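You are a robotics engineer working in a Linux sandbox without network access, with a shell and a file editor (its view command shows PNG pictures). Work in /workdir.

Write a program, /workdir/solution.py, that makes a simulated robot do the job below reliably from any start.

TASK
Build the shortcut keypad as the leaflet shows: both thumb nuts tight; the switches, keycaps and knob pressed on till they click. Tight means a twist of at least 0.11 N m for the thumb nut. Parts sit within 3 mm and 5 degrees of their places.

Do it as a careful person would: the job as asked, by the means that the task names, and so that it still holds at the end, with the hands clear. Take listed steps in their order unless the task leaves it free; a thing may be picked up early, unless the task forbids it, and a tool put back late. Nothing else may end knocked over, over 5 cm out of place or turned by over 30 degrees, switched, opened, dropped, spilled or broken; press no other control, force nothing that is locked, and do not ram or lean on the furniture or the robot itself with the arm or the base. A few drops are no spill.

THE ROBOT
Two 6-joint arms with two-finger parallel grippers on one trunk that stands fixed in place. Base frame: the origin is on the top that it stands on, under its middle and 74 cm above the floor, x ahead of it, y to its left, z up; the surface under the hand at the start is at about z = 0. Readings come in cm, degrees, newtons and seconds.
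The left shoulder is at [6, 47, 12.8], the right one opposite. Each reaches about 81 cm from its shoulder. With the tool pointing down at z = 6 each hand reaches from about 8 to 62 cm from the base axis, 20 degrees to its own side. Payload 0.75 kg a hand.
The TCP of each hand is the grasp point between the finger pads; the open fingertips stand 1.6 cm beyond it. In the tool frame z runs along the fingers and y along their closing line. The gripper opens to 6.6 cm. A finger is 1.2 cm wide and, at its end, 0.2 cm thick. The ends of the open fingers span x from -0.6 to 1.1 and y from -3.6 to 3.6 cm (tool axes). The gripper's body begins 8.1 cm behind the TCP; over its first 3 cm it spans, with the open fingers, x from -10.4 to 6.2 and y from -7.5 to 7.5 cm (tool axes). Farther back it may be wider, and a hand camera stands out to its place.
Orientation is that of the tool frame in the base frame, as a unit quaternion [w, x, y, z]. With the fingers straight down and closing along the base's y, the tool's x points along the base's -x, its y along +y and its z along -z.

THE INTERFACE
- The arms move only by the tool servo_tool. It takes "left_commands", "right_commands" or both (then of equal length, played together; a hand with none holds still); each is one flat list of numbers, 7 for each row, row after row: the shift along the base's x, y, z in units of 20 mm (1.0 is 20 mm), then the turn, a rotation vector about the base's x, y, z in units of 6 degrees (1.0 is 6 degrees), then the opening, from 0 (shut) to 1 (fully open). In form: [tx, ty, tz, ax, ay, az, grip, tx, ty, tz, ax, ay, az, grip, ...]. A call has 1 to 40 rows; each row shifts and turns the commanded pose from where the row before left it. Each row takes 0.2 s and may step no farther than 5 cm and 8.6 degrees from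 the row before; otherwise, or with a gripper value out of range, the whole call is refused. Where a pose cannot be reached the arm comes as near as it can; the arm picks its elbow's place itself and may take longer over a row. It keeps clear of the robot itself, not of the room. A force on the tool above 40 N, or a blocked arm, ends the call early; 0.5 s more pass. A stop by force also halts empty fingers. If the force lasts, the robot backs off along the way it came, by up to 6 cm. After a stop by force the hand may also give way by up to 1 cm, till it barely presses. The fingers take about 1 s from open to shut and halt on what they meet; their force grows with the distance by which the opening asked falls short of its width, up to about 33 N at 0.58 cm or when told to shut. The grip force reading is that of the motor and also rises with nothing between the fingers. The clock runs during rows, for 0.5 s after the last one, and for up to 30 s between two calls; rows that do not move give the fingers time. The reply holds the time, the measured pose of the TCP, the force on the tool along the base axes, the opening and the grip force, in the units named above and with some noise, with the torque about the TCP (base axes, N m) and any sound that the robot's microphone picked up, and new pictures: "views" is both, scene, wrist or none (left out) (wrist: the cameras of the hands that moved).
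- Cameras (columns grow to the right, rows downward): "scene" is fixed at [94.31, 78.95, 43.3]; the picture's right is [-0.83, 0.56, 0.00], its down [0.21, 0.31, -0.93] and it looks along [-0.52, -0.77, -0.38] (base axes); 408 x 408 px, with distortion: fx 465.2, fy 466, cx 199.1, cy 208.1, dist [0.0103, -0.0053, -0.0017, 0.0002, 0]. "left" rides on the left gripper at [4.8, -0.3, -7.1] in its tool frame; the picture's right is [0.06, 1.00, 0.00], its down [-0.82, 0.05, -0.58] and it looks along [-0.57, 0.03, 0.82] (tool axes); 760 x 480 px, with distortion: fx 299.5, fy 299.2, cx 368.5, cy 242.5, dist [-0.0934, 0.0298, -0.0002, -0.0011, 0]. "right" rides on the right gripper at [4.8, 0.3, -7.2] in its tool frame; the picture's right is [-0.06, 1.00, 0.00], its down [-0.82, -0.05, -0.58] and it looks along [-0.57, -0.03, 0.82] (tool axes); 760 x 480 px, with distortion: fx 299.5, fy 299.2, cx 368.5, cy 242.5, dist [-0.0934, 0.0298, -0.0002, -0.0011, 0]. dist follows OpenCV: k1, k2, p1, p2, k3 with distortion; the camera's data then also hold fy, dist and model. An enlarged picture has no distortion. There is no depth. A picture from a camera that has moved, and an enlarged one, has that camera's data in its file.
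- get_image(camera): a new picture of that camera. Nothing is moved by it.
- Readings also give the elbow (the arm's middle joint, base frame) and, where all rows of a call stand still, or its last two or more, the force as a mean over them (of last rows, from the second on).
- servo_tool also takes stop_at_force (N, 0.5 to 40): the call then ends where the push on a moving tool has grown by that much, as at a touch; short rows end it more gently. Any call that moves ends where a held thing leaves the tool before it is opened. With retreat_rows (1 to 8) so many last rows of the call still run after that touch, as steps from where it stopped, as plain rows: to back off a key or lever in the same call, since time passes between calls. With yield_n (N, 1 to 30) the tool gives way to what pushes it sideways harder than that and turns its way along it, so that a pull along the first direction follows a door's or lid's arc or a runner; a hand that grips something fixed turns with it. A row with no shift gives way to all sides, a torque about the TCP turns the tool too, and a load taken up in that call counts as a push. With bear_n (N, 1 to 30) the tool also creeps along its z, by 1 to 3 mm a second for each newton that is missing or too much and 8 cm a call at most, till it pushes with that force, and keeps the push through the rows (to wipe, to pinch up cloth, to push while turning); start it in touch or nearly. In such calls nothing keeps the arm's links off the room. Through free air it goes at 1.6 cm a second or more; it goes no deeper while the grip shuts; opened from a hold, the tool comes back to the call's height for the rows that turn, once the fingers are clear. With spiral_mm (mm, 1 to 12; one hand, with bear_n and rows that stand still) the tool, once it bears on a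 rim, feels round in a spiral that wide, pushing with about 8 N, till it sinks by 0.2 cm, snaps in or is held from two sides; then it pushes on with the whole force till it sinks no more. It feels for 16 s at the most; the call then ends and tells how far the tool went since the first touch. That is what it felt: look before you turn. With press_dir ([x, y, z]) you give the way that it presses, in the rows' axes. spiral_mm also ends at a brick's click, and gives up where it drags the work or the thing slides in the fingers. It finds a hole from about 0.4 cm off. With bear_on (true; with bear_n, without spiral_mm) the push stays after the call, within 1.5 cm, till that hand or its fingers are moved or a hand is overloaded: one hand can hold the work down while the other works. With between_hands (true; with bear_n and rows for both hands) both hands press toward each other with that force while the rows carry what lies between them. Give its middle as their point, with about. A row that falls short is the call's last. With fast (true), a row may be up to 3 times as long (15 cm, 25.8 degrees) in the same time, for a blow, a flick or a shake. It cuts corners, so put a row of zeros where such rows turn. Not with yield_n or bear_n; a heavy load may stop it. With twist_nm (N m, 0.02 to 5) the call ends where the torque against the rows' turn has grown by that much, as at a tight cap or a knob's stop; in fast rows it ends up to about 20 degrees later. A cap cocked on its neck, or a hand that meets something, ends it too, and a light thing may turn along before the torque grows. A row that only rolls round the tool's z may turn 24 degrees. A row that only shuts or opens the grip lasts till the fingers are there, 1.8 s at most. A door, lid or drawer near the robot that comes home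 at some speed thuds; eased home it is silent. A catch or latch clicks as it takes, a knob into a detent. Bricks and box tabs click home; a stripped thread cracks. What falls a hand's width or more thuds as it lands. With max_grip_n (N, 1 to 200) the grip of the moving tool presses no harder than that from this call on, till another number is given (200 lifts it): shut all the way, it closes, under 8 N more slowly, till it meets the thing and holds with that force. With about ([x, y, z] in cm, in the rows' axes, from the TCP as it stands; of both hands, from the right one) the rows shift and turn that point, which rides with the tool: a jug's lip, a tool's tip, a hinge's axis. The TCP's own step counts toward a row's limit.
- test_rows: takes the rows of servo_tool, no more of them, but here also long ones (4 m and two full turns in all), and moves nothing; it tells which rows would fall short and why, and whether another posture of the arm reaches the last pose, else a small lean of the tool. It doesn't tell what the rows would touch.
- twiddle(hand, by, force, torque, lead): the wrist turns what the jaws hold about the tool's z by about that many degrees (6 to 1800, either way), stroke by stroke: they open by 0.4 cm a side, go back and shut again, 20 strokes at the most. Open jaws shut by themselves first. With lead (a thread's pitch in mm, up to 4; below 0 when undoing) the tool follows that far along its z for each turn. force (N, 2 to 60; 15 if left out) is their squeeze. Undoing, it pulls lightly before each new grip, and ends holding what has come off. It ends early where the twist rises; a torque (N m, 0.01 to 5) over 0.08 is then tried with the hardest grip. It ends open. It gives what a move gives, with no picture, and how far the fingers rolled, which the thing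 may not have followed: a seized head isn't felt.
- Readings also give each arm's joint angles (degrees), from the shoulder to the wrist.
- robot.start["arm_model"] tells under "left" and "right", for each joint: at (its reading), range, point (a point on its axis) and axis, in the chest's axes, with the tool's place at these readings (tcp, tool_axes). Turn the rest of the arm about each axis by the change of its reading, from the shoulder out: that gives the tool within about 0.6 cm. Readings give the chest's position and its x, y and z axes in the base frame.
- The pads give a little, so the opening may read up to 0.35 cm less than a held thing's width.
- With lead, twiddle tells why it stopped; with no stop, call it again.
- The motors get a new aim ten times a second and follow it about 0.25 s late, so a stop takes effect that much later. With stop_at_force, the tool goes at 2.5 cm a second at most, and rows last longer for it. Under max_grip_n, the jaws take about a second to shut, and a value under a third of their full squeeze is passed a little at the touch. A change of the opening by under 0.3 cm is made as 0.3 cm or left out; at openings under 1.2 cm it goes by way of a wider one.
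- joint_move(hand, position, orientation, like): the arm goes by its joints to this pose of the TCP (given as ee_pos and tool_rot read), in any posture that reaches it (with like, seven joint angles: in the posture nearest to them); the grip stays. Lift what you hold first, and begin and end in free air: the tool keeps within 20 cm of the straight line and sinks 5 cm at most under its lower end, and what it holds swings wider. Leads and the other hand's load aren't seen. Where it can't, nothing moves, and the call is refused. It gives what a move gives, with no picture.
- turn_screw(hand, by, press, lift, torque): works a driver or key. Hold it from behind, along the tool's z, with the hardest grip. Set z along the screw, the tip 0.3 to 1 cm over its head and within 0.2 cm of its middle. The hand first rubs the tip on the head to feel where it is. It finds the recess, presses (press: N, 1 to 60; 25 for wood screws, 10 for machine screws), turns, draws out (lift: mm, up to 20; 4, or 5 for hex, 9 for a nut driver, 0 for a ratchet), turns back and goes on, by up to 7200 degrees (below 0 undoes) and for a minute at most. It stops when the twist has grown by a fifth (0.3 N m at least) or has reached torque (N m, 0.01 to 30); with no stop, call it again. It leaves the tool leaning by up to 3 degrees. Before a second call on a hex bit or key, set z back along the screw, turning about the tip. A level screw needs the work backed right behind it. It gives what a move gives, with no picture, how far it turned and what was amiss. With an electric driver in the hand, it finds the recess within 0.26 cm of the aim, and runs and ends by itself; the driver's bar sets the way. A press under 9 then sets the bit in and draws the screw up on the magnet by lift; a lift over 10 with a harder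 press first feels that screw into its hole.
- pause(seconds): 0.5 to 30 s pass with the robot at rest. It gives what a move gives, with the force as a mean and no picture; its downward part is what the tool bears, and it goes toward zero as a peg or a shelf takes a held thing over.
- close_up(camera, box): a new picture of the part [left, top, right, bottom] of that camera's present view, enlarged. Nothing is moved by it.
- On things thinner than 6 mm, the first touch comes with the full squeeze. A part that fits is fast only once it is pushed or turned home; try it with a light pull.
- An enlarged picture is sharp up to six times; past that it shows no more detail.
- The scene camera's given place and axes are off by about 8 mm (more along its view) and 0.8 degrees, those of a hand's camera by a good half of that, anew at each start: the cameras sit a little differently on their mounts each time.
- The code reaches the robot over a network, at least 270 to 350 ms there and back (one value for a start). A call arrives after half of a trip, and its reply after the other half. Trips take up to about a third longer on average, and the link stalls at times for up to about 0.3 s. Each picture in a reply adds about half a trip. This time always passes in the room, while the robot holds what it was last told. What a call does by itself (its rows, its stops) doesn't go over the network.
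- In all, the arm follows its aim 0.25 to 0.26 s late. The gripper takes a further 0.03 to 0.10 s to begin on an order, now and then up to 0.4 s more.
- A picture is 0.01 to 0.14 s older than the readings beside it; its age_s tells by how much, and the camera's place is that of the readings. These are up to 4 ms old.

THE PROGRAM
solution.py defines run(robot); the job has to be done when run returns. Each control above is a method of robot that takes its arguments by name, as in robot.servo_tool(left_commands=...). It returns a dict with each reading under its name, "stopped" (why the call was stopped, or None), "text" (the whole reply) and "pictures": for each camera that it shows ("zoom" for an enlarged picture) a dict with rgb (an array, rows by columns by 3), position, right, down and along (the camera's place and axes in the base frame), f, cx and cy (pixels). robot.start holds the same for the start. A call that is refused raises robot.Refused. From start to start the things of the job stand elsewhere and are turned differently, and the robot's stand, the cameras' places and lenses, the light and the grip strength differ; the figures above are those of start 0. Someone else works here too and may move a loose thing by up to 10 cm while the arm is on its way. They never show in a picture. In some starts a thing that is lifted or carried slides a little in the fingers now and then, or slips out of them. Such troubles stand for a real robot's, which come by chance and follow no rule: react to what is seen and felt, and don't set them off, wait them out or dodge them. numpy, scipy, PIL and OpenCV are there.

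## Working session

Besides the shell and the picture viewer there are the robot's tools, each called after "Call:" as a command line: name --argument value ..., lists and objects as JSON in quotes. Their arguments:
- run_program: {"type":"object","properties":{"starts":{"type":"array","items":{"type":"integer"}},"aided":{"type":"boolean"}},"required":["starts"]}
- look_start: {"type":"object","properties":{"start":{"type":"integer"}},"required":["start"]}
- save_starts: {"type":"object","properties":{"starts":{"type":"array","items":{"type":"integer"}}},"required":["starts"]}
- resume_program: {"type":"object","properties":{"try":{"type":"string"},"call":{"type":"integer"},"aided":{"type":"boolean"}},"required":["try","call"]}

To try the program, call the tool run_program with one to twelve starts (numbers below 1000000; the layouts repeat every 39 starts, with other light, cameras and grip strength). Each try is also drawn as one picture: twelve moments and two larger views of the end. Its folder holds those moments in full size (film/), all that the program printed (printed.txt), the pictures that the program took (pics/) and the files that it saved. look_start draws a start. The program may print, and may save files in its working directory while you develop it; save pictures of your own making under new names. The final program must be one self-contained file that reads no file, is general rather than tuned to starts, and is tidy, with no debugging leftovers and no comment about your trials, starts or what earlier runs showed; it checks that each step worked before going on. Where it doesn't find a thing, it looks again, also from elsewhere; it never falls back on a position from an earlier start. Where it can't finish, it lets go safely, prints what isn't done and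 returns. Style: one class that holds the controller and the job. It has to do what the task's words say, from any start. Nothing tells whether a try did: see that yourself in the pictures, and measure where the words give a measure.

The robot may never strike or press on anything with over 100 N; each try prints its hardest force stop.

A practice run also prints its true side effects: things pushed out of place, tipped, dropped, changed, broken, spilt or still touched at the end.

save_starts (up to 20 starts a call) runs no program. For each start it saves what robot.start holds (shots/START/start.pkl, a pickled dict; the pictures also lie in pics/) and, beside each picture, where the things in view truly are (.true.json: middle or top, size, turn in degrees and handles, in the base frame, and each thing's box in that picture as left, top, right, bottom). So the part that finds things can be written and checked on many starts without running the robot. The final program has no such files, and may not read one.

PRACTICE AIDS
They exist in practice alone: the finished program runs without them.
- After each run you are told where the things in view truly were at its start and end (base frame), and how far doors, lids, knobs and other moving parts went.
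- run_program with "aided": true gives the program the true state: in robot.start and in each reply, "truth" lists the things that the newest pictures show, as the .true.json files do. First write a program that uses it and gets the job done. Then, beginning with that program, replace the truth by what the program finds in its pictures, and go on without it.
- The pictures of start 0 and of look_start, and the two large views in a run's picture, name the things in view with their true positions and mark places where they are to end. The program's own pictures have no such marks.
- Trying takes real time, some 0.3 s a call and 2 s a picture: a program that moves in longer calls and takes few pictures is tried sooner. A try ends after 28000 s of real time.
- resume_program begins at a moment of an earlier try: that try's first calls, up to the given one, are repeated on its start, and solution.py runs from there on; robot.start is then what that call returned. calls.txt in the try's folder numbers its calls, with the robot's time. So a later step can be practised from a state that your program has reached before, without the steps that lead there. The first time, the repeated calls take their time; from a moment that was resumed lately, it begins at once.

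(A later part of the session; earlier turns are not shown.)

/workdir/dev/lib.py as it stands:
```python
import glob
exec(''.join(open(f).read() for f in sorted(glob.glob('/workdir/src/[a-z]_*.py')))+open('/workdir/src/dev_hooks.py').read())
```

```bash
cd /workdir; cat src/e_control.py
```

```text
# ---------------------------------------------------------------- the controller and the job

PLAY = np.radians([0.17, 0.95, 0.35, 0.17, 0.2, 0.17])
SCATTER = np.r_[[0.04] * 3, np.radians([0.2] * 3)]
SETBACKS = (LookupError, RuntimeError)
LAYING, SCREWING, KEYING = range(3)
LONG_TILTS, SMALL_TILTS = (15, 25), (0, 12, 25)
CARRY_HEIGHT, LOOKOUT_HEIGHT = 6.0, 13.0
NUT_PITCH, SNUG_TWIST = 0.1, 0.22
PROBES = [(0, 0), (0, 0), *circle(0.26, 0, sides=6)[[0, 3, 1, 4, 2, 5], :2], *circle(0.5, 0, sides=8)[:, :2]]


def part_spec(title, width, pinch, seat, hover, probe=None, blocked=None, top=None, rest=TRAY_FLOOR, period=90):
    """How a part is handled.

    The fingers close on width, with their tips at pinch over its underside. Its underside waits at hover over the
    bench, is lowered to probe, stays above blocked if it has missed, and ends at seat. A part that clicks is
    pressed at top. It lies at rest on its tray, and looks the same again when turned by period (0 if round).
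    """
    return Record(**locals())


PARTS = dict(
    case=part_spec('case', 5.38, 0.7, 0, 0, rest=0, period=360),
    weight=part_spec('brass weight', 1.6, 0.45, 0.47, 1.3, period=180),
    board=part_spec('board', 4.26, -0.5, 1.6, 3.6, 2.55, 2.88, rest=1.32, period=360),
    plate=part_spec('switch plate', 5.39, -0.4, 1.8, 3.6, 2.55, 2.88, rest=1.2, period=360),
    nut=part_spec('thumb nut', 2.44, 0.3, PLATE_TOP, 3.6, 2.6, 3.08, period=0),
    switch=part_spec('key switch', 1.56, 0.55, 1.82, 2.65, 1.8, 2.16, top=1.5),
    knob=part_spec('knob', 2.38, 0.35, 2.6, 3.8, 3.0, 3.28, top=1.7, period=0),
    **{colour: part_spec(f'{colour} keycap', 1.77, 0.25, 2.98, 3.7, 2.85, 3.23, top=1.17) for colour in KEYS})
STEPS = [('weight', 0, 0), ('board', 0, 0), ('plate', 0, 0), *(('nut', x, y) for x, y in STUDS),
         *(('switch', x, 0) for x in KEYS.values()), *((colour, x, 0) for colour, x in KEYS.items()), ('knob', DIAL, 0)]


def alone(name):
    return [(SHAPES[name], np.eye(4))]


def is_part(view, name, found):
    """Whether a fit shows this part. A switch and a nut are both dark, but only the switch has a red middle."""
    if found.share < 0.6 or found.count < 10:
        return False
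    middle = project(view, carry(found.pose, oblong(0.4, 0.4, 1.3)))
    return name not in ('switch', 'nut') or (lookup(paint_map(view, 'red'), middle[None]).mean() > 0.3) == (name == 'switch')


class KeypadBuilder:
    def __init__(self, robot):
        self.robot, self.reply = robot, robot.start
        self.arms = {name: self.new_arm(name) for name in ('left', 'right')}
        self.left, self.right = self.arms.values()
        self.leaflet = flat(34, 21, 0, 90)  # a cautious stand-in till the leaflet has been seen
        self.case, self.stray, self.clicked, self.mounted = None, None, False, []

    # ------------------------------------------------------------ readings

    def new_arm(self, name):
        shoulder = np.add(self.reply['chest position'], self.reply['arm_model'][name]['point'][1])
        arm = Record(name=name, shoulder=shoulder, side=np.sign(shoulder[1]), grip=1.0, twist=np.zeros(3), lift=0.0,
                     seen_from=None, load=None, tray=None, parked=False,
                     play=np.r_[PLAY, np.zeros(6)], doubt=np.diag(np.r_[PLAY / 3, np.radians([0.1] * 6), [0] * 6] ** 2))
        self.forget_aim(arm, 0.2)
        view = view_of(self.reply['pictures'][name])
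        arm.camera = Record(lens=view.lens, dist=view.dist, size=view.size)
        arm.eye = self.find_fingers(view, inv(view.pose) @ self.read(arm), self.opening(arm))
        return arm

    def call(self, control, **arguments):
        reply = getattr(self.robot, control)(**arguments)
        self.clicked |= any(sound in str(reply.get('heard')) for sound in ('snap', 'click'))
        self.reply = {**self.reply, **reply}
        return self.reply

    def read(self, arm):
        w, x, y, z = self.reply[arm.name + '_tool_rot']
        return pose(self.reply[arm.name + '_ee_pos'], Rotation.from_quat([x, y, z, w]).as_matrix())

    def opening(self, arm):
        return self.reply[arm.name + '_opening']

    @staticmethod
    def heading(arm, frame):
        x, y, _ = frame[:3, 3] - arm.shoulder
        return np.degrees(np.arctan2(y, x))

    def corrected(self, arm, frame, sense=1):
        """Where the tool truly is at a reading (or, with sense -1, what is read at a true pose)."""
        twist = flat(yaw=self.heading(arm, frame))[:3, :3] @ arm.twist
        return pose(frame[:3, 3] + sense * arm.lift * UP, turn(sense * twist) @ frame[:3, :3])

    def tool(self, arm):
        return self.corrected(arm, self.read(arm))

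    # ------------------------------------------------------------ moving

    def forget_aim(self, arm, shift=0.6):
        """The commanded pose is only known to lie near the reading; the next moves tell where."""
        arm.aim = self.read(arm)
        arm.doubt[12:], arm.doubt[:, 12:] = 0, 0
        arm.doubt[12:, 12:] = np.diag(np.r_[[shift] * 3, np.radians([1.0] * 3)] ** 2)

    def waypoints(self, arm, start, goal, pace):
        """Poses along the straight line, easing in and out, rolling the way that the wrist allows."""
        ends = []
        for frame in (start, goal):
            tilt = righting(-frame[:3, 2])
            heading = self.heading(arm, frame)
            ends.append(np.r_[frame[:3, 3], tilt, heading + wrap(yaw_of(turn(tilt) @ frame[:3, :3] @ DOWN) - heading)])
        change = ends[1] - ends[0]
        angle = np.hypot(np.degrees(norm(change[3:6])), change[6])
        count = int(max(norm(change[:3]) / pace, angle / 7, 2 * norm(change[:3]) ** 0.5 - 1.5)) + 1
        speed = np.minimum(np.minimum(np.arange(1, count + 3), np.arange(count + 2, 0, -1)) ** 1.5, 4)
        states = ends[0] + (np.cumsum(speed) / speed.sum())[:, None] * change
        return [pose(state[:3], turn(-state[3:6]) @ facing(state[6])) for state in states]

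    def send(self, arm, aims):
        """Plays a list of commanded poses, splitting steps that are too long."""
        rows = []
        for aim in aims:
            shift, twist = aim[:3, 3] - arm.aim[:3, 3], np.degrees(turn_of(aim[:3, :3] @ arm.aim[:3, :3].T))
            count = int(max(norm(shift) / 4.9, norm(twist) / 8.5)) + 1
            rows += [[*(shift / 2 / count), *(twist / 6 / count), arm.grip]] * count
            arm.aim = aim
        for first in range(0, len(rows), 40):
            if self.play_rows(arm, rows[first:first + 40]):
                self.forget_aim(arm)
                raise RuntimeError(f"the {arm.name} hand was stopped ({self.reply['stopped']})")
            if arm.load and not self.is_holding(arm):
                self.forget_aim(arm)
                raise RuntimeError(f'the {PARTS[arm.load.name].title} slipped out of the fingers')

    def play_rows(self, arm, rows, **options):
        arm.parked = False
        return self.call('servo_tool', **{arm.name + '_commands': np.ravel(rows).tolist()}, **options)['stopped']

    def is_holding(self, arm):
        return abs(self.opening(arm) - PARTS[arm.load.name].width + 0.1) < 0.42

    def move(self, arm, *goals, pace=2.5, touching=False):
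        """Moves the tool through these true poses, leading each joint by the play that its friction causes."""
        start = self.read(arm)
        first = joints = joints_for(arm.shoulder, start)
        sense, aims = np.zeros(6), []
        for goal in goals:
            goal = self.corrected(arm, goal, -1)
            for waypoint in self.waypoints(arm, start, goal, pace):
                wanted = joints_for(arm.shoulder, waypoint)
                sense = np.where(np.abs(wanted - joints) > 2e-5, np.sign(wanted - joints), sense)
                joints = wanted
                aims.append(chain(arm.shoulder, joints + sense * arm.play[:6] - arm.play[6:])[0])
            start = goal
        eased = aims[-1] if touching else chain(arm.shoulder, joints - arm.play[6:])[0]
        self.send(arm, aims + aims[-1:] * 2 + [eased])
        if not touching:
            self.learn_play(arm, first, sense, aims[-1])

    def travel(self, arm, goal, height):
        """Moves to a pose, crossing with the fingertips at least so high."""
        start = self.tool(arm)
        ends = [raised(frame, max(height - carry(frame, UP * FINGERTIP)[2], 0)) for frame in (start, goal)]
        if norm((goal - start)[:2, 3]) < 1 and norm(between(start, goal)[3:]) < 0.1:
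            ends = []
        self.move(arm, *(frame for frame, end in zip(ends, (start, goal)) if frame[2, 3] > end[2, 3] + 0.3), goal)

    def roll(self, arm, angle, step, lead=0.0, **options):
        """Turns the tool about its own axis, clockwise from above, sinking by lead for each turn. Gives the angle made."""
        count, axis, wrist = int(np.ceil(abs(angle) / step)), arm.aim[:3, 2], arm.name + '_joint angles'
        before = self.reply[wrist][-1]
        row = [*(axis * lead * angle / 720 / count), *(axis * angle / 6 / count), arm.grip]
        stopped = self.play_rows(arm, [row] * count, **options)
        made = before - self.reply[wrist][-1]
        arm.aim = arm.aim @ flat(0, 0, lead * angle / 360, angle)
        if stopped:
            self.forget_aim(arm, 0.3)
        return made

    def learn_play(self, arm, before, sense, aim):
        """A Kalman filter on each joint's play and droop, and on the error of the commanded pose as reckoned."""
        tool = self.read(arm)
        joints = joints_for(arm.shoulder, tool)
        travel = np.degrees(norm((joints - before)[1:5]))
        drift = np.radians([0.003, 0.015, 0.008, 0.003, 0.003, 0.003, 0.008, 0.025, 0.02, 0.02, 0.02, 0.015])
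        arm.doubt[:12, :12] += np.diag(drift ** 2) * (1 + travel)
        per_pose = inv(chain(arm.shoulder, joints)[1])
        moved = (sense != 0) & ((np.abs(joints - before) > np.radians(0.08)) | (PLAY < np.radians(0.25)))
        slopes = np.c_[-np.diag(sense), np.eye(6), per_pose[:, :3], per_pose[:, 3:] @ tool[:3, :3]][moved]
        surprise = (joints - joints_for(arm.shoulder, aim))[moved] - slopes[:, :12] @ arm.play
        noise = (per_pose * SCATTER ** 2 @ per_pose.T + np.eye(6) * np.radians(0.07) ** 2)[np.ix_(moved, moved)]
        gain = arm.doubt @ slopes.T @ inv(slopes @ arm.doubt @ slopes.T + noise)
        change = gain @ surprise
        arm.doubt -= gain @ slopes @ arm.doubt
        arm.play += change[:12]
        arm.play[:6] = np.clip(arm.play[:6], PLAY / 3, PLAY * 2)
        arm.aim = pose(arm.aim[:3, 3] + change[12:15], arm.aim[:3, :3] @ turn(change[15:]))

    def settle(self, arm, goal, tolerance=0.1, tries=6, span=1.0, height=0.15):
        """Moves till the readings put the tool, and what reaches span from it, at the goal.

        The arm scatters by about half a millimetre, so a fine tolerance is met by trying again.
        """
        for attempt in range(tries + 1):
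            tool = self.tool(arm)
            miss = goal[:3, :3].T @ (carry(tool, UP * FINGERTIP) - carry(goal, UP * FINGERTIP))
            twist = turn_of(tool[:3, :3] @ goal[:3, :3].T)
            shift = goal[:3, :3] @ miss
            if np.hypot(norm(shift[:2]), 1.5 * span * twist[2]) < tolerance and abs(shift[2]) < height and norm(twist) < 0.02:
                return True
            if attempt < tries:
                kept = twist * (1, 1, 0) * min(1, 0.007 / (norm(twist[:2]) + 1e-9)) * (norm(shift) < 1.5)
                self.move(arm, pose(goal[:3, 3], turn(kept) @ goal[:3, :3]), pace=1.5)
        return False

    def set_opening(self, arm, width):
        arm.grip = float(np.clip(width / FULL_OPENING, 0, 1))
        self.send(arm, [arm.aim] * 2)

    def park(self, arm):
        if not arm.parked:
            self.travel(arm, pinching((42, 36 * arm.side, 15), 0), LOOKOUT_HEIGHT)
            arm.parked = True

    def make_way_for(self, arm):
        self.park(self.left if arm is self.right else self.right)

    def spare(self, arm, tools):
        return leeway(arm.shoulder, self.leaflet, tools)

    # ------------------------------------------------------------ seeing

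    @staticmethod
    def find_fingers(view, guess, opening):
        """The tool's pose in its camera's frame, from the fingers' outlines."""
        spread = np.array([0.5, 0.5, 0.7, 0.4, 0.4, 0.4])
        rough = fit(view, jaws(np.eye(4), opening), guess, spread, search=36, reaches=(16, 12, 8, 5))
        return fit(view, jaws(np.eye(4), opening), rough.pose, spread, reaches=(5, 3, 2), prior=guess).pose

    def look(self, arm, around=None, width=None):
        """A picture from a hand's camera, enlarged to a field so many cm wide around a point if one is given."""
        if around is None:
            view = view_of(self.robot.get_image(camera=arm.name)['pictures'][arm.name])
        else:
            whole, size = arm.camera, arm.camera.size
            point = carry(arm.eye @ inv(self.tool(arm)), [around])
            half = size / 2 * np.clip(width * whole.lens[0, 0] / point[0, 2] / size[0], 0.2, 0.9)
            middle = np.clip(project(whole, point)[0], half, size - half)
            box = [int(value) for value in (*(middle - half), *(middle + half))]
            view = view_of(self.robot.close_up(camera=arm.name, box=box)['pictures']['zoom'])
        view.arm, view.reading = arm, self.read(arm)
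        view.blockers = jaws(arm.eye, self.opening(arm))
        view.pose = self.corrected(arm, view.reading) @ inv(arm.eye)
        return view

    def level(self, view, group, guess, slack=1.0, others=()):
        """Fits a large thing that lies flat, and corrects the hand's tilt and height by it."""
        arm = view.arm
        doubt = 3.0
        if arm.seen_from is not None:
            change = between(arm.seen_from, view.reading)
            tilted = np.degrees(norm(arm.seen_from[:3, 2] - view.reading[:3, 2]))
            doubt = min(doubt, 0.3 + 0.03 * norm(change[:3]) + 0.05 * tilted + 0.3 * abs(change[5]))
        found = self.locate(view, group, guess, np.array([slack, slack, 0.25 * doubt, doubt, doubt, 4 * slack]), others)
        found.levelled = found.share > 0.55 and found.count > 40
        if found.levelled:
            tool = self.corrected(arm, view.reading)
            twist = turn(righting(found.place[:3, 2])) @ tool[:3, :3] @ view.reading[:3, :3].T
            arm.twist = flat(yaw=-self.heading(arm, tool))[:3, :3] @ turn_of(twist)
            arm.lift += guess[2, 3] - (self.corrected(arm, view.reading) @ inv(arm.eye) @ found.pose)[2, 3]
            arm.seen_from = view.reading
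            view.pose = self.corrected(arm, view.reading) @ inv(arm.eye)
            found.place = view.pose @ found.pose
        return found

    @staticmethod
    def locate(view, group, guess, spread, others=()):
        """Fits a group near its guessed place in the room."""
        to_camera = inv(view.pose)
        start = to_camera @ guess
        search = np.clip(2 * max(spread[:3]) * view.lens[0, 0] / norm(start[:3, 3]), 6, 120)
        reaches = [reach for reach in (30, 20, 12, 8) if reach < 0.7 * search] + [5, 3, 2.5, 2]
        others = view.blockers + [(shape, to_camera @ place) for shape, place in others]
        found = fit(view, group, start, np.array(spread), others, search, reaches)
        found.place = view.pose @ found.pose
        return found
```

```bash
cd /workdir; sed -n 1,330p src/f_job.py
```

```text
    # ------------------------------------------------------------ finding things

    def body(self):
        """The case with the long part that lies uppermost in it."""
        layers = [name for name, _, _ in self.mounted if name in ('weight', 'board', 'plate')]
        return alone('case') + [(SHAPES[name], flat(z=PARTS[name].seat)) for name in layers[-1:]]

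    def fittings(self):
        """The small parts that are mounted, as they stand in the room."""
        return [(SHAPES[name], self.case @ flat(x, y, PARTS[name].seat)) for name, x, y in self.mounted[3:]]

    def lookouts(self, arm, target, yaw):
        """Up to four poses from which a hand's camera sees all round a point, the first looking toward about yaw."""
        poses = []
        for aside in (0, -35, 35, -70, 70, -110, 110, -145, 145, 180):
            options = [pinching(carry(flat(*target[:2], 0, yaw + aside), (-back, 0, LOOKOUT_HEIGHT)), yaw + aside, tilt)
                       for back, tilt in ((14, 20), (8, 20), (19, 0), (13, 0), (25, 0))]
            poses += [option for option in options if self.spare(arm, option) > 1.5][:1]
        return poses[:4]

    def spot_large(self, view, group, near, radius):
        """Scans a picture for a large thing on the bench and levels the hand by it. Gives its place, or None."""
        hidden = self.fittings() if group[0][0] is SHAPES['case'] else []
        for _, spot in scan(view, group, near[:3, 3], radius, np.arange(-60, 61, 6) + yaw_of(near), 1.0)[:2]:
            found = self.level(view, group, spot, 1.5, [(shape, spot @ inv(self.case) @ at) for shape, at in hidden])
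            if found.levelled:
                return levelled(found.place, 0)
        return None

    def find_large(self, arm, title, group, near, yaw):
        self.make_way_for(arm)
        for lookout in self.lookouts(arm, near[:3, 3], yaw):
            self.travel(arm, lookout, LOOKOUT_HEIGHT)
            place = self.spot_large(self.look(arm), group, near, 22)
            if place is not None:
                return place
        raise LookupError(f'the {title} is nowhere to be seen')

    def find_case(self):
        arm = min(self.arms.values(), key=lambda arm: norm(arm.shoulder - self.case[:3, 3]))
        self.case = self.find_large(arm, 'case', self.body(), self.case, -70 * arm.side)

    def find_leaflet(self):
        for lookout in self.lookouts(self.left, self.leaflet[:3, 3], -165):
            self.travel(self.left, lookout, LOOKOUT_HEIGHT)
            view = self.look(self.left)
            fits = [self.locate(view, alone('leaflet'), spot, (1, 1, 0.1, 0.7, 0.7, 3))
                    for _, spot in scan(view, alone('leaflet'), self.leaflet[:3, 3], 22, np.arange(60, 121, 5), 1.0)[:3]]
            fits = [found for found in fits if found.share > 0.5 and found.doubt[0] < 0.4]
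            if fits:
                return levelled(max(fits, key=lambda found: found.count).place, 0)
        raise LookupError('the leaflet is nowhere to be seen')

    def survey(self):
        """Finds the trays, the leaflet and the case: roughly with the fixed camera, then well with the hands."""
        scene = view_of(self.reply['pictures']['scene'])

        def roughly(name, y):
            spots = scan(scene, alone(name), (48, y, 0), 24, np.arange(42, 139, 6), 1.0)
            return spots[0][1] if spots else flat(48, y, 0, 90)

        self.case = roughly('case', 0)
        for arm in (self.right, self.left):
            start = self.tool(arm)
            self.move(arm, pose((max(start[0, 3], 38), start[1, 3], start[2, 3]), start[:3, :3]))
            arm.tray = self.find_large(arm, 'tray', alone('tray'), roughly('tray', 28 * arm.side), 90 * arm.side)
        self.leaflet = self.find_leaflet()
        self.find_case()

    def rest_height(self, name, point):
        """How high a loose part's underside lies at a point: on a tray, on the case or on the bench."""
        if (np.abs(carry(inv(self.case), point)[:2]) < (10.2, 2.7)).all():
            return PLATE_TOP if len(self.mounted) >= 3 else PARTS[name].seat
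        return PARTS[name].rest if any(off_tray(arm.tray, point) < 0 for arm in self.arms.values()) else 0.0

    def spot_part(self, view, name, near, radius):
        """Scans a picture for a loose part. Of several alike, gives the one that is easiest to reach."""
        part, places = PARTS[name], []
        long, reference = part.period > 90, yaw_of(view.arm.tray)
        yaws = reference + (np.arange(-60, 61, 5) if long else (-30, 0, 30) if part.period else np.zeros(1))
        hidden = [(shape, self.case @ at) for shape, at in self.body()] * (near[2] < 1.5 and not long) + self.fittings()
        for _, spot in scan(view, alone(name), near, radius, yaws, 0.6 if long else 0.35)[:2 if long else None]:
            spread = (0.6, 0.6, 0.3, 1, 1, 3 if long else 15 if part.period else 0.01)
            found = self.locate(view, alone(name), spot, spread, hidden)
            if is_part(view, name, found) and off_leaflet(self.leaflet, found.place[:3, 3]) > 1:
                height = self.rest_height(name, found.place[:3, 3])
                eye, seen = view.pose[:3, 3], found.place[:3, 3]
                yaw = reference + wrap(yaw_of(found.place) - reference, part.period or 1e-9)
                places.append(flat(*(eye + (seen - eye) * (height - eye[2]) / (seen - eye)[2]), yaw))
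        return min(places, key=lambda place: norm(place[:3, 3] - view.arm.shoulder), default=None)

    def find_part(self, arm, name):
        """Looks for a loose part where the last one was lost, if one was, and on and about the hand's tray."""
        self.make_way_for(arm)
        searches = [(self.stray, lookout) for lookout in self.lookouts(arm, self.stray, 90 * arm.side)[:2]
                    ] if self.stray is not None else []
        searches += [(None, lookout) for lookout in self.lookouts(arm, arm.tray[:3, 3], 90 * arm.side)]
        self.stray = None
        for stray, lookout in searches:
            self.travel(arm, lookout, LOOKOUT_HEIGHT - 4)
            view = self.look(arm)
            if stray is None:
                found = self.level(view, alone('tray'), arm.tray, 1.5)
                place = levelled(found.place, 0) if found.levelled else self.spot_large(view, alone('tray'), arm.tray, 14)
                arm.tray = arm.tray if place is None else place
            middles = [(*arm.tray[:2, 3], PARTS[name].rest)] if stray is None else [
                (*stray[:2], height) for height in (self.rest_height(name, self.case[:3, 3]), 0.2)]
            for middle in middles:
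                place = self.spot_part(view, name, np.array(middle), 22 if stray is None else 15)
                if place is not None:
                    return place
        raise LookupError(f'no loose {PARTS[name].title} is to be seen')

    def inspect(self, arm, name, place, slack, view=None):
        """Measures a part near its expected place, with an enlarged picture if it is small."""
        part, view = PARTS[name], view or self.look(arm)
        swing = 0.01 if not part.period else 3 if part.period > 90 else 6
        found = self.locate(view, alone(name), place, (slack, slack, 0.3, 1, 1, swing), self.fittings())
        if part.top and found.share > 0.5:
            view = self.look(arm, found.place[:3, 3], 7.5)
            found = self.locate(view, alone(name), found.place, (0.1, 0.1, 0.3, 0.7, 0.7, swing / 2), self.fittings())
        if found.share < 0.5:
            raise LookupError(f'the {part.title} is not where it was expected')
        return found.place

    def refit_load(self, view, slack):
        """Finds the held part between the fingers, where it may have slid or swung."""
        arm, load = view.arm, view.arm.load
        part = PARTS[load.name]
        spread = np.array([slack, 0.05, slack, 1, 12 * slack, 1 if part.period else 0.01])
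        guess = arm.eye @ load.at
        search = 2 * slack * view.lens[0, 0] / norm(guess[:3, 3])
        found = fit(view, alone(load.name), guess, spread, view.blockers, search, (12, 8, 5, 3, 2.5, 2))
        if found.share > 0.45:
            load.at = inv(arm.eye) @ found.pose
        return found.share > 0.45

    def sight(self, arm, slack, extra=()):
        """Measures the case, and the held part above it, in one picture."""
        view = self.look(arm)
        if arm.load:
            if not (self.refit_load(view, 0.15) or self.refit_load(view, 0.6)):
                raise RuntimeError(f'the {PARTS[arm.load.name].title} sits askew in the fingers')
            view.blockers.append((SHAPES[arm.load.name], arm.eye @ arm.load.at))
        for allowed in (slack, 2.0):
            found = self.level(view, self.body() + list(extra), self.case, allowed, self.fittings())
            if found.share > 0.55 and found.count > 25:
                self.case = levelled(found.place, 0)
                return view
        raise LookupError('the case is not where it was expected')

    # ------------------------------------------------------------ bringing the case within reach

    def best_tilt(self, arm, places, points, yaw, tilts):
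        """The most that an arm has to spare at all of some points on the case, with any one of some tilts."""
        return np.max([np.min([self.spare(arm, places @ pinching(point, yaw, tilt)) for point in points], 0).clip(None, 3.5)
                       - 0.03 * (tilt - tilts[0]) for tilt in tilts], 0)

    def spare_round(self, arm, places, stud, yaws):
        """What an upright hand has to spare over a stud while it faces each of these ways."""
        spots = np.broadcast_to(np.eye(4), places.shape).copy()
        spots[..., :3, 3] = (places @ flat(*stud, 2.8))[..., :3, 3]
        return np.array([self.spare(arm, spots @ pinching((0, 0, 0), yaw, 0, ROLL_AXIS)) for yaw in yaws])

    def nut_options(self, places, stud):
        """(spare, arm, x): either hand may screw a nut on, once the left one has set it down on the plate at x."""
        options = []
        for arm in self.arms.values():
            ring = self.spare_round(arm, places, stud, range(0, 360, 30))
            stroke = minimum_filter1d(ring, 6, axis=0, mode='wrap').max(0)
            for x in (0.6, -1.8, -4.2):
                spot = (x, 0, PLATE_TOP + 2)
                shared = np.minimum(self.spare(arm, places @ pinching(spot, 0)), self.spare(self.left, places @ pinching(spot, 0, 25)))
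                options.append((np.minimum(stroke, shared + 0.5).clip(None, 3.5) - 0.2 * (arm is self.right), arm, x))
        return options

    def comfort(self, places, stage):
        """What the arms have to spare for a stage of the work, with the case at these places."""
        if stage == LAYING:
            return self.best_tilt(self.right, places, ((0, 0, 1), (0, -4, 5), (0, 4, 5)), 180, LONG_TILTS)
        if stage == SCREWING:
            return np.min([np.max([option[0] for option in self.nut_options(places, stud)], 0)
                           for stud in STUDS if ('nut', *stud) not in self.mounted], 0)
        points = ((KEYS['red'], 0, 2.5), (KEYS['red'] - 1, 0, CARRY_HEIGHT), (DIAL, 0, 3))
        return np.minimum(self.best_tilt(self.left, places, points, 0, SMALL_TILTS[:2]),
                          self.best_tilt(self.left, places, points, 0, SMALL_TILTS[2:]))

    def gaps(self, places):
        """How far the case stays from the leaflet and the end of the work area, and from the trays."""
        rim = spread_out(places, CASE_RIM)
        bounds = np.minimum(off_leaflet(self.leaflet, rim), self.left.tray[1, 3] + 11 - rim[..., 1])
        return bounds.min(-1), np.min([off_tray(arm.tray, rim).min(-1) for arm in self.arms.values()], 0)

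    def case_grips(self, stage):
        """(arm, x, grasp) for the ways to hold the case. Once it is screwed together it may be held by its middle."""
        return [(arm, x, pinching((arm.side * x, 0, PARTS['case'].pinch), 90 - 90 * arm.side, tilt))
                for x, tilt in ((0, 15), (2.5, 18), (4.5, 18), (6.5, 20), (8, 25))[stage != KEYING:] for arm in self.arms.values()]

    def route(self, stage):
        """The places that lead the case to where it suits a stage best. Only a screwed-up case may cross a tray."""
        places = bench_grid(self.leaflet)
        bounds, trays = self.gaps(places)
        apart = norm(places[..., :2, 3] - self.case[:2, 3], axis=-1) + 10 * norm(places[..., :2, 0] - self.case[:2, 0], axis=-1)
        free = (bounds > 0.7) & (trays > (-7 if stage == KEYING else 0.7)) | (apart < 2.5)
        reach = np.full(free.shape, -np.inf)
        reach[free] = np.max([self.spare(arm, places[free] @ grasp) for arm, x, grasp in self.case_grips(stage) if x in (2.5, 8)], 0)
        least = np.min([bounds, trays.clip(0), reach + 1], 0)
        toll = np.where(reach > -1, 1 + np.clip(2.5 - least, 0, 3) ** 2 + (trays < 0.7) * (6 - trays), np.inf)
        costs = travel_costs(toll, np.unravel_index(apart.argmin(), apart.shape))
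        gap = np.minimum(bounds, trays)
        cells = np.argwhere(np.isfinite(costs) & (gap > 1))
        price = costs[tuple(cells.T)] + 40 * np.maximum(2 - gap[tuple(cells.T)], 0) ** 2
        for later in range(stage, KEYING + 1):
            lack = np.maximum(3 - self.comfort(places[tuple(cells.T)], later), 0)
            price += 60 * lack ** 2 if later == stage else np.minimum(12 * lack ** 2, 40)
            order = np.argsort(price)[:2000]
            cells, price = cells[order], price[order]
        return places[way_to(costs, cells[0])] if len(cells) else self.case[None]

    def bring_case(self, stage):
        """Moves the case till the arms can do this stage of the work on it with ease."""
        for _ in range(5):
            now = self.comfort(self.case, stage)
            if now > 2.2:
                return
            way = self.route(stage)
            if self.comfort(way[-1], stage) < now + 0.7:
                break
            self.shift_case(way, stage)
        if self.comfort(self.case, stage) < -0.5:
            raise RuntimeError('there is no room to work on the case')

    def choose_case_grip(self, way, stage):
        """The hold that takes the case farthest along a way: (arm, grasp, the number of places it gets through)."""
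        aloft, options = self.gaps(way)[1] < 0.7, []
        aloft[:np.argmin(aloft)] = False
        for arm, x, grasp in self.case_grips(stage):
            spare = self.spare(arm, way @ grasp)
            count = np.argmin([*((spare > min(spare[0], 0.5) - 0.5) & ~(aloft & (x > 0))), False])
            if aloft[:count + 4].any() and count < len(way):
                count = max(np.argmax(aloft) - 4, 0)
            if count > 1:
                options.append((count + 20 * min(spare[0] - 1.5, 0) + min(spare[:count].min(), 2) - 0.2 * x, arm, grasp, count))
        if not options:
            raise RuntimeError('the case is out of reach')
        return max(options, key=lambda option: option[0])[1:]

    def shift_case(self, way, stage):
        """Slides the case along a way, as far as one hold goes, and lifts it only where it crosses a tray."""
        arm, grasp, count = self.choose_case_grip(way, stage)
        self.make_way_for(arm)
        arm.grip, expected = 1.0, self.case
        for height in (8, 4):
            self.travel(arm, raised(self.case, height) @ grasp, 8)
            self.sight(arm, 1.0)
        if norm(between(expected, self.case)[:3]) > 2.5:
            return
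        self.settle(arm, raised(self.case, 2.2) @ grasp, 0.2, height=0.4)
        self.settle(arm, self.case @ grasp, 0.2, 3, height=0.25)
        self.clasp(arm, 'case', self.case)
        aloft, height, last = self.gaps(way)[1] < 0.7, 0.3, self.case
        aloft[:np.argmin(aloft)] = False
        stops = np.linspace(0, count - 1, int(np.ceil(count / 6)) + 1).astype(int)
        for before, after in zip(stops, stops[1:]):
            wanted = 3.5 if aloft[before:after + 1].any() else 0.3
            if wanted != height:
                height = wanted
                self.settle(arm, raised(last, height) @ inv(arm.load.at), 0.4, 2, height=0.5)
            last = way[after]
            self.move(arm, raised(last, height) @ inv(arm.load.at), pace=1.5)
            self.case = levelled(self.tool(arm) @ arm.load.at, 0)
        self.settle(arm, raised(last, 0.2) @ inv(arm.load.at), 0.3, 2, height=0.5)
        self.move(arm, raised(last, -0.1) @ inv(arm.load.at), pace=1, touching=True)
        self.case = levelled(self.tool(arm) @ arm.load.at, 0)
        self.release(arm, 6)
        self.sight(arm, 1.0)

    # ------------------------------------------------------------ taking and leaving parts

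    def choose_grasp(self, arm, name, place, seats):
        """The tool's pose in a part's frame that suits both where the part lies and where it goes."""
        part, options = PARTS[name], []
        ways = [(180, tilt) for tilt in LONG_TILTS] if part.period > 90 else [(0, tilt) for tilt in SMALL_TILTS] + [(180, 0)]
        for yaw, tilt in ways:
            dip = 0 if part.period > 90 else 0.4 * np.sin(np.radians(tilt))
            tips = max(part.pinch + dip, 0.2 - place[2, 3])
            grasp = pinching(UP * tips, yaw, tilt, ROLL_AXIS if name == 'nut' and not tilt else PAD_MIDDLE)
            spare = min(self.spare(arm, frame @ grasp) for frame in (place, raised(place, 5), *seats))
            outward = arm.side * (carry(place @ grasp, (-10.4, 0, -8.1))[1] - arm.tray[1, 3]) - 13
            options.append((min(spare, 3) - 0.03 * tilt - 0.1 * (yaw > 0) - 0.1 * max(outward, 0), grasp))
        return max(options, key=lambda option: option[0])[1]

    def clasp(self, arm, name, place):
        self.set_opening(arm, 0)
        arm.load = Record(name=name, at=inv(self.tool(arm)) @ place, source=place)
        if not self.is_holding(arm):
            raise RuntimeError(f'the fingers missed the {PARTS[name].title}')

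    def release(self, arm, rise):
        """Opens the fingers a little wider than what they hold and lifts them clear."""
        load, arm.load = arm.load, None
        self.set_opening(arm, PARTS[load.name].width + 1.2)
        self.move(arm, raised(self.tool(arm), rise))

    def pick(self, arm, name, place, grasp):
        """Closes in on a part, measuring it on the way down, takes it and lifts it."""
        part, rest = PARTS[name], place[2, 3]
        arm.grip = min((part.width + 1.3) / FULL_OPENING, 1)
        for height, slack in ((5, 0.8), (2, 0.4)):
            self.travel(arm, raised(place, height) @ grasp, CARRY_HEIGHT)
            view = self.look(arm)
            if name in ('board', 'plate'):
                self.level(view, alone(name), place, slack)
            elif rest == PLATE_TOP:
                self.level(view, self.body(), self.case, slack, self.fittings() + [(SHAPES[name], place)])
            elif height > 2:
                self.level(view, alone('tray'), arm.tray, 1.0)
            seen = self.inspect(arm, name, place, slack, view)
            place = levelled(seen, seen[2, 3] if part.top else rest)
        if part.period > 90:
            self.settle(arm, raised(place, 1.4) @ grasp, 0.15, 3, height=0.3)
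        self.settle(arm, place @ grasp, 0.12, 5, height=0.1)
        self.clasp(arm, name, place)
        arm.load.at[1, 3] = 0
        self.move(arm, raised(place, 4.5) @ grasp)
        view = self.look(arm, (self.tool(arm) @ arm.load.at)[:3, 3], 7.5) if part.top else self.look(arm)
        if not (self.refit_load(view, 0.2) or self.refit_load(view, 0.6)):
            raise RuntimeError(f'the {part.title} sits askew in the fingers')

    def set_down(self, arm, place):
```

```bash
cd /workdir; sed -n 330,600p src/f_job.py
```

```text
    def set_down(self, arm, place):
        """Stands the held part on a level spot and lets go of it."""
        self.travel(arm, raised(place, 0.7) @ inv(arm.load.at), CARRY_HEIGHT + 0.5)
        self.settle(arm, raised(place, 0.5) @ inv(arm.load.at), 0.15, 3, height=0.2)
        self.move(arm, raised(place, -0.15) @ inv(arm.load.at), pace=1, touching=True)
        self.release(arm, 4)

    def recover(self):
        """After a setback: lays a part that is still held back where it came from, and lifts the hands clear."""
        for arm in self.arms.values():
            try:
                if arm.load and arm.load.name != 'case':
                    if self.is_holding(arm):
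                        self.stray = arm.load.source[:3, 3]
                        self.set_down(arm, arm.load.source)
                    else:
                        self.stray = (self.tool(arm) @ arm.load.at)[:3, 3]
            except SETBACKS as setback:
                print(f'Then {setback}.')
            try:
                if arm.load:
                    self.release(arm, 2)
                if not arm.parked:
                    self.move(arm, raised(self.tool(arm), max(10 - self.tool(arm)[2, 3], 0)))
            except SETBACKS as setback:
                print(f'Then {setback}.')

    # ------------------------------------------------------------ mounting parts

    def over(self, arm, seat, height, offset=(0, 0)):
        """The tool pose that holds its part above a seat on the case."""
        return self.case @ flat(*offset, height) @ seat @ inv(arm.load.at)

    def height_of_load(self, arm):
        return (self.tool(arm) @ arm.load.at)[2, 3]

    def lower_on(self, arm, seat, span=1.0):
        """Lowers the held part till it has found its stud, hole or stem, feeling round about while it is blocked."""
        part = PARTS[arm.load.name]
        for offset in PROBES:
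            self.settle(arm, self.over(arm, seat, part.hover, offset), 0.05 + 0.002 * span, 10, span, 0.12)
            self.move(arm, self.over(arm, seat, part.probe, offset), pace=1, touching=True)
            if self.height_of_load(arm) < part.blocked:
                return offset
            self.move(arm, self.over(arm, seat, part.hover + 0.5, offset))
            if part.period > 90:
                self.refit_load(self.look(arm), 0.15)
            else:
                self.sight(arm, 0.3)
        raise RuntimeError(f'the {part.title} does not go onto its seat')

    def is_seated(self, arm, name, seat):
        """Tells from a picture whether a part sits on its seat; if not, notes where to look for it."""
        part = PARTS[name]
        place = self.case @ flat(z=part.seat) @ seat
        self.stray = place[:3, 3]
        view = self.look(arm)
        whole = alone('case') if part.period > 90 else self.body()
        case = self.level(view, whole, self.case, 0.5, self.fittings() + [(SHAPES[name], place)])
        if case.share > 0.55 and case.count > 25:
            self.case = levelled(case.place, 0)
            place = self.case @ flat(z=part.seat) @ seat
        if part.top:
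            view = self.look(arm, place[:3, 3], 7.5)
        hidden = self.fittings() + [(SHAPES['case'], self.case)] * (name == 'weight')
        found = self.locate(view, alone(name), place, (0.3, 0.3, 0.4, 3, 3, 3 if part.period else 0.01), hidden)
        miss = between(place, found.place)
        if found.share > 0.45 and norm(miss[:3]) < 0.3 and np.degrees(norm(miss[3:])) < (2.5 if part.period > 90 else 6):
            self.stray = None
        return self.stray is None

    def lay_in(self, name):
        """Lays the weight in its pocket, or the board or the plate over the studs."""
        arm, part, seat = self.right, PARTS[name], np.eye(4)
        place = self.find_part(arm, name)
        self.pick(arm, name, place, self.choose_grasp(arm, name, place, [self.case @ flat(0, y, 5.5) for y in (-4, 4)]))
        sightings = []
        for side in (-4, 4):
            self.travel(arm, self.over(arm, seat, 5.5, (0, side)), 5.5)
            self.sight(arm, 1.0)
            sightings.append(self.case)
        self.case = stepped(sightings[0], between(*sightings) / 2)
        self.move(arm, self.over(arm, seat, 5.5))
        self.settle(arm, self.over(arm, seat, part.hover + 0.8), 0.2, 3, height=0.4)
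        if name == 'weight':
            self.sight(arm, 0.3)
            self.settle(arm, self.over(arm, seat, part.hover), 0.045, 25, 5.5)
        else:
            self.refit_load(self.look(arm), 0.15)
            offset = self.lower_on(arm, seat, 8.6)
            self.move(arm, self.over(arm, seat, part.seat - 0.05, offset), pace=1, touching=True)
        self.release(arm, 5)
        if not self.is_seated(arm, name, seat):
            raise RuntimeError(f'the {part.title} is not in its place')

    def press_on(self, name, x):
        """Sets a switch, a keycap or the knob on its seat and presses till it clicks."""
        arm, part, seat = self.left, PARTS[name], flat(x)
        place = self.find_part(arm, name)
        grasp = self.choose_grasp(arm, name, place, [self.case @ flat(x, 0, z) for z in (part.seat, CARRY_HEIGHT)])
        self.pick(arm, name, place, grasp)
        self.travel(arm, self.over(arm, seat, CARRY_HEIGHT), CARRY_HEIGHT)
        self.sight(arm, 1.0)
        self.move(arm, self.over(arm, seat, part.hover + 0.7))
        self.sight(arm, 0.3)
        self.clicked = False
        offset = self.lower_on(arm, seat)
        self.push(arm, self.over(arm, seat, part.seat, offset), (0, 0.3, 0.6))
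        self.release(arm, 2.5)
        for _ in range(2):
            if not self.clicked:
                self.press_with_tips(arm, part, x, grasp)
        self.move(arm, raised(self.tool(arm), 1.5))
        if not (self.is_seated(arm, name, seat) or self.clicked):
            raise RuntimeError(f'the {part.title} is not in its place')
        self.stray = None
        return self.clicked

    def push(self, arm, level, depths):
        """Aims ever deeper below a pose, which presses ever harder, till there is a click or the push is firm."""
        for depth in depths:
            if self.clicked or self.reply[arm.name + '_contact_force'][2] > 31:
                break
            self.move(arm, raised(level, -depth), pace=1, touching=True)

    def press_with_tips(self, arm, part, x, grasp):
        self.set_opening(arm, 0)
        tilt = lean_of(grasp)
        top = pinching((x, 0, part.seat + part.top), yaw_of(grasp @ pose(rotation=DOWN)), tilt, PAD_MIDDLE - 0.35 * (tilt > 5))
        self.move(arm, raised(self.case @ top, 1.5))
        self.sight(arm, 0.3)
        self.settle(arm, raised(self.case @ top, 0.8), 0.08, 8, height=0.2)
        self.push(arm, self.case @ top, np.arange(0.3, 1.9, 0.25))
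        self.move(arm, raised(self.case @ top, 2.5))

    def fetch_nut(self, stud):
        """Gets a nut into an upright hand that can turn it on a stud, by way of the plate if need be."""
        _, arm, x = max(self.nut_options(self.case, stud), key=lambda option: option[0])
        place = self.find_part(self.left, 'nut')
        seats = [self.case @ flat(x, 0, z) for z in (PLATE_TOP, CARRY_HEIGHT)]
        grasp = self.choose_grasp(self.left, 'nut', place, seats)
        self.pick(self.left, 'nut', place, grasp)
        if arm is self.right or lean_of(grasp) > 1:
            self.travel(self.left, self.over(self.left, flat(x), CARRY_HEIGHT - 1), CARRY_HEIGHT)
            self.sight(self.left, 1.0)
            self.set_down(self.left, self.case @ flat(x, 0, PLATE_TOP))
            self.stray = carry(self.case, (x, 0, PLATE_TOP))
            self.make_way_for(arm)
            grasp = pinching(UP * 0.5, 0, 0, ROLL_AXIS)
            self.travel(arm, self.case @ flat(x, 0, PLATE_TOP + 5) @ grasp, CARRY_HEIGHT + 2)
            self.sight(arm, 1.0, [(SHAPES['nut'], flat(x, 0, PLATE_TOP))])
            self.pick(arm, 'nut', self.case @ flat(x, 0, PLATE_TOP), grasp)
            self.stray = None
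        return arm

    def stroke_for(self, arm, stud):
        """The way that a hand faces at the start of its longest free stroke on a stud, and that stroke's angle."""
        yaws = self.heading(arm, self.case @ flat(*stud)) + np.arange(150, -151, -10)
        spare = self.spare_round(arm, self.case, stud, yaws)
        runs, _ = label(spare > min(2, minimum_filter1d(spare, 13, mode='constant', cval=-99).max()) - 0.01)
        longest = yaws[runs == np.bincount(runs)[1:].argmax() + 1]
        return longest[0], longest[0] - longest[-1]

    def regrip_nut(self, arm, stud, turned):
        """Opens, rolls back and takes the nut anew with the fingertips clear of the plate. Gives the stroke's angle."""
        arm.load = None
        self.set_opening(arm, 3.6)
        yaw, stroke = self.stroke_for(arm, stud)
        heading = self.heading(arm, self.tool(arm))
        back = wrap(yaw - heading) - wrap(yaw_of(self.tool(arm) @ pose(rotation=DOWN)) - heading)
        if abs(back) > 5:
            self.roll(arm, -back, 24)
        self.sight(arm, 0.4, [(SHAPES['nut'], flat(*stud, max(2.9 - NUT_PITCH * turned / 360, PLATE_TOP)))])
        self.settle(arm, pinching(carry(self.case, (*stud, 2.9)), yaw, 0, ROLL_AXIS), 0.12, 5, height=0.12)
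        self.clasp(arm, 'nut', self.case @ flat(*stud, PLATE_TOP))
        arm.load = None
        return stroke

    def twist(self, arm):
        """The torque with which the nut resists the wrist, in N m."""
        return -np.dot(self.reply[arm.name + '_moment'], self.read(arm)[:3, 2])

    def screw_on(self, stud):
        """Starts a nut on a stud, runs it down stroke by stroke and makes it tight."""
        arm = self.fetch_nut(stud)
        yaw, stroke = self.stroke_for(arm, stud)
        seat = flat(*stud, 0, yaw - yaw_of(self.case) - yaw_of(inv(arm.load.at) @ pose(rotation=DOWN)))
        self.travel(arm, self.over(arm, seat, CARRY_HEIGHT), CARRY_HEIGHT)
        self.sight(arm, 1.0)
        self.move(arm, self.over(arm, seat, PARTS['nut'].hover + 0.7))
        self.sight(arm, 0.3)
        self.lower_on(arm, seat)
        self.stray = carry(self.case, (*stud, PLATE_TOP))
        turned = self.roll(arm, stroke, 24, NUT_PITCH)
        while turned < 4000:
            stroke = self.regrip_nut(arm, stud, turned)
            near_end = turned + stroke > 1750
            turned += self.roll(arm, stroke, 8 if near_end else 24, NUT_PITCH, twist_nm=0.1 if near_end else 0.16)
            if self.reply['stopped'] and self.snug_up(arm, stud, turned):
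                self.set_opening(arm, 4)
                self.move(arm, raised(self.tool(arm), 4))
                if not self.is_seated(arm, 'nut', flat(*stud)):
                    raise RuntimeError('the thumb nut is not down on the plate')
                return
        raise RuntimeError('the thumb nut does not get tight')

    def snug_up(self, arm, stud, turned):
        """Turns a nut on in small steps while bearing down on it. Tells whether it then resists with enough twist."""
        self.regrip_nut(arm, stud, turned)
        self.send(arm, [raised(arm.aim, -0.35)])
        twists = []
        for _ in range(9):
            self.roll(arm, 4, 4)
            twists.append(self.twist(arm))
            if len(twists) > 1 and np.mean(twists[-2:]) > SNUG_TWIST:
                break
        self.send(arm, [raised(arm.aim, 0.35)])
        return np.mean(twists[-2:]) > SNUG_TWIST - 0.04

    # ------------------------------------------------------------ the job

    def mount(self, name, x, y):
        """One step of the leaflet, begun anew after a setback."""
        for attempt in range(5):
            try:
                if attempt:
                    self.find_case()
                if name == 'nut':
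                    self.bring_case(SCREWING)
                    self.screw_on((x, y))
                elif PARTS[name].top:
                    self.bring_case(KEYING)
                    if not self.press_on(name, x):
                        print(f'The {PARTS[name].title} is pressed home firmly, but no click was heard.')
                else:
                    self.bring_case(LAYING)
                    self.lay_in(name)
                self.mounted.append((name, x, y))
                return
            except SETBACKS as setback:
                print(f'Setback with the {PARTS[name].title}: {setback}.')
                self.recover()
        raise RuntimeError(f'the {PARTS[name].title} could not be mounted')

    def build(self):
        try:
            if self.case is None:
                self.survey()
            for step in STEPS[len(self.mounted):]:
                self.mount(*step)
            print('The keypad is built.')
        except (*SETBACKS, self.robot.Refused) as failure:
            self.recover()
            missing = ', '.join(PARTS[name].title for name, _, _ in STEPS[len(self.mounted):])
            print(f'Stopped, as {failure}. Not mounted: {missing}.')
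        for arm in self.arms.values():
            self.park(arm)


def run(robot):
    KeypadBuilder(robot).build()
```

```bash
cd /workdir; cat src/dev_hooks.py dev/mk.sh dev/plan5.py dev/grid.py; cat dev/lay2.py | head -60; ls runs | tail -5
```

```text
# ================= development only
import pickle, time, os, copy, traceback
np.set_printoptions(precision=2, suppress=True, linewidth=220)
LOG = []
STATES = {}
VIEWS = []
def draw(v, *fits, scale=1):
    im = cv2.resize((v.rgb[..., ::-1] * 255).astype(np.uint8), None, fx=scale, fy=scale, interpolation=cv2.INTER_CUBIC)
    for f in fits:
        s = f.samples
        if s is None: continue
        for p, g in zip(s.at, s.good):
            cv2.circle(im, tuple((((p + .5) * scale - .5) * 16).round().astype(int)), 14, (0, 255, 255) if g else (0, 0, 255), -1, cv2.LINE_AA, 4)
    return im
def shot(v, tag, *fits):
    n = len(LOG)
    cv2.imwrite(f'v{n:03d}_{tag}.jpg', draw(v, *fits), [1, 92])
    d = {k: x for k, x in vars(v).items() if k not in ('rgb', 'hsv', 'maps', 'arm')}
    d.update(rgb=cv2.imencode('.png', (v.rgb * 255).round().astype(np.uint8))[1], arm=copy.deepcopy(v.arm), fits=[(f.pose, getattr(f, 'place', None)) for f in fits])
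    pickle.dump(d, open(f'v{n:03d}_{tag}.pkl', 'wb'))
def load_view(path):
    d = pickle.load(open(path, 'rb')); v = Record(**d); v.rgb = cv2.imdecode(d['rgb'], 1).astype(np.float32) / 255
    v.hsv = cv2.cvtColor(v.rgb, cv2.COLOR_RGB2HSV); v.maps = {}
    return v
def six(T):
    return np.r_[T[:3, 3], np.degrees(turn_of(T[:3, :3]))]
def xyzt(T):
    return np.r_[T[:3, 3], -np.degrees(righting(T[:3, 2] * np.sign(T[2, 2])))[:2], yaw_of(T if T[2, 2] > 0 else T @ pose(rotation=DOWN))]
def dsix(A, B):
    return np.r_[B[:3, 3] - A[:3, 3], np.degrees(turn_of(B[:3, :3] @ A[:3, :3].T))]
class Spy:
    def __init__(s, robot): s.r = robot; s.start = robot.start; s.Refused = robot.Refused; s.truth = robot.start.get('truth')
    def __getattr__(s, name):
        def f(**k):
            r = getattr(s.r, name)(**k)
            LOG.append((name, k, {a: b for a, b in r.items() if a != 'pictures'}))
            if r.get('truth') and r.get('pictures'): s.truth = r['truth']
            if name not in ('get_image', 'close_up'):
                extra = {a: b for a, b in r.items() if not a.startswith(('left_', 'right_', 'chest')) and a not in ('t', 'text', 'pictures', 'truth', 'stopped', 'stops so far') and 'mean force' not in a and 'joints allow' not in a}
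                if extra or r['stopped']: print('   !', len(LOG), name, r['t'], r['stopped'], extra)
            return r
        return f
def things(truth):
    T = {}
    for t in (truth['things'] if isinstance(truth, dict) else truth): T.setdefault(t['name'], []).append(t)
    return T
def save_state(b, tag=''):
    print('== state', len(LOG), tag, 't', b.reply['t'])
    pickle.dump((len(LOG), {k: ({a: c for a, c in v.items() if a != 'pictures'} if k == 'reply' else v) for k, v in vars(b).items() if k != 'robot'}), open(f'state{len(LOG):03d}.pkl', 'wb'))
def load_state(robot, path):
    b = KeypadBuilder.__new__(KeypadBuilder); n, d = pickle.load(open(path, 'rb')); vars(b).update(d); b.robot = robot
    LOG.extend([None] * n)
    return b
def run(robot):
    try: experiment(Spy(robot))
    except Exception: traceback.print_exc(file=__import__('sys').stdout)
    pickle.dump(LOG, open('log.pkl', 'wb'))
#!/bin/bash
# usage: mk.sh exp.py  -> solution.py with dev hooks
cd /workdir/src; cat [a-z]_*.py dev_hooks.py xcommon.py "$@" > ../solution.py; python3 -m py_compile ../solution.py && wc -l ../solution.py
from lib import *
from lay2 import layout,R2,drawlay,px,box
import sys
def mk(L):
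    s=KeypadBuilder.__new__(KeypadBuilder)
    s.left=Record(name='left',side=1,shoulder=np.array([6,47,12.8]),tray=flat(*L['B'][:2],0,L['B'][2]))
    s.right=Record(name='right',side=-1,shoulder=np.array([6,-47,12.8]),tray=flat(*L['A'][:2],0,L['A'][2]))
    s.arms=dict(left=s.left,right=s.right); s.mounted=[]
    lf=L['leaf']; s.leaflet=flat(*(lf[:2]+R2(lf[2])@[21,-9.65]),0,lf[2]); s.case=flat(*L['case'][:2],0,L['case'][2])
    return s
ims=[]
for n in map(int,sys.argv[2:]):
    L=layout(n); p=mk(L); im=drawlay(L,n); out=f'{n:2d}'; t0=time.time()
    def shift(way,stage):
        global out
        arm,g,c=p.choose_case_grip(way,stage); b,t=p.gaps(way[:c]); sp=p.spare(arm,way[:c]@g)
        out+=f' {arm.name[0]}{abs(carry(g,UP*1.6)[0]):.0f}:{c}/{len(way)} sp{sp[0]:.1f},{sp.min():.1f} g{min(b.min(),t[1:].min()):.1f}'; p.case=way[c-1]
        cv2.polylines(im,[px(way[:c,:2,3])],False,(0,120,255))
    p.shift_case=shift
    for stage,col in enumerate(((255,0,0),(0,160,0),(0,0,255))):
        out+=' |'
        try: p.bring_case(stage)
        except RuntimeError as e: out+=str(e)
        out+=f' c{p.comfort(p.case,stage):.1f}'
        if stage==1:
            for st in STUDS:
                _,a,x=max(p.nut_options(p.case,st),key=lambda o:o[0]); out+=f' {a.name[0]}{p.stroke_for(a,st)[1]:.0f}'
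        cv2.polylines(im,[px(box(np.r_[p.case[:2,3],yaw_of(p.case)],20.4,5.4))],True,col)
    print(out,'%.0fs'%(time.time()-t0),flush=True); cv2.imwrite(f'/tmp/lay{n:02d}.png',im)
import sys,cv2,numpy as np,glob
# usage: grid.py cols scale files...
cols=int(sys.argv[1]); sc=float(sys.argv[2]); fs=sys.argv[3:]
ims=[cv2.imread(f) for f in fs]
ims=[cv2.resize(i,None,fx=sc,fy=sc,interpolation=cv2.INTER_AREA if sc<1 else cv2.INTER_CUBIC) for i in ims]
H=max(i.shape[0] for i in ims);W=max(i.shape[1] for i in ims)
M=np.zeros((H*((len(ims)+cols-1)//cols),W*cols,3),np.uint8)
for k,i in enumerate(ims):
    cv2.putText(i,fs[k].split('/')[-1][:-4],(4,14),0,0.5,(255,255,0),1)
    M[k//cols*H:k//cols*H+i.shape[0],k%cols*W:k%cols*W+i.shape[1]]=i
cv2.imwrite('/workdir/dev/m.png',M)
from truth import truth
import numpy as np, cv2
def R2(a): a=np.radians(a); return np.array([[np.cos(a),-np.sin(a)],[np.sin(a),np.cos(a)]])
def layout(s):
    T=truth(s);L={}
    g=lambda n:np.array(T[n][0])
    L['case']=g('keypad case')
    p=g('switch plate');L['A']=np.r_[p[:2]-R2(p[2])@[0,6.38],p[2]]
    for n,o in (('volume knob',(6.5,-5.25)),('red keycap',(2.5,6.54)),('yellow keycap',(-7.5,6.54))):
        if n in T: k=g(n);L['B']=np.r_[k[:2]-R2(k[2])@o,k[2]];break
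    L['leaf']=g('leaflet');L['T']=T
    return L
def box(c,l,w): return np.array([(l/2,w/2),(-l/2,w/2),(-l/2,-w/2),(l/2,-w/2)])@R2(c[2]).T+c[:2]
def px(p): p=np.array(p,float);return np.stack([(55-p[...,1])*2.6,(70-p[...,0])*2.6],-1).round().astype(np.int32)
def drawlay(L,s):
    im=np.full((170,286,3),255,np.uint8)
    for y in(47,-47): cv2.circle(im,tuple(map(int,px((6,y)))),int(57*2.6),(200,200,0))
    for n,l,w,c in(('case',20.4,5.4,(200,0,200)),('A',24,22,(90,90,90)),('B',24,22,(90,90,90)),('leaf',42,19.3,(0,150,0))): cv2.polylines(im,[px(box(L[n],l,w))],True,c)
    for n,v in L['T'].items():
        if n not in('leaflet','keypad case'):
            for p in v: cv2.circle(im,tuple(map(int,px(p[:2]))),2,(0,0,255) if 'nut' in n else (0,0,0),-1)
    cv2.putText(im,str(s),(2,160),0,.5,(0,0,0));cv2.rectangle(im,(0,0),(285,169),(0,0,0))
    return im
if __name__=='__main__':
    ims=[drawlay(layout(s),s) for s in range(40)]
    cv2.imwrite('m.png',np.vstack([np.hstack(ims[i:i+5]) for i in range(0,40,5)]))
018_start1
019_start1
020_start1
021_start1
022_start1
```

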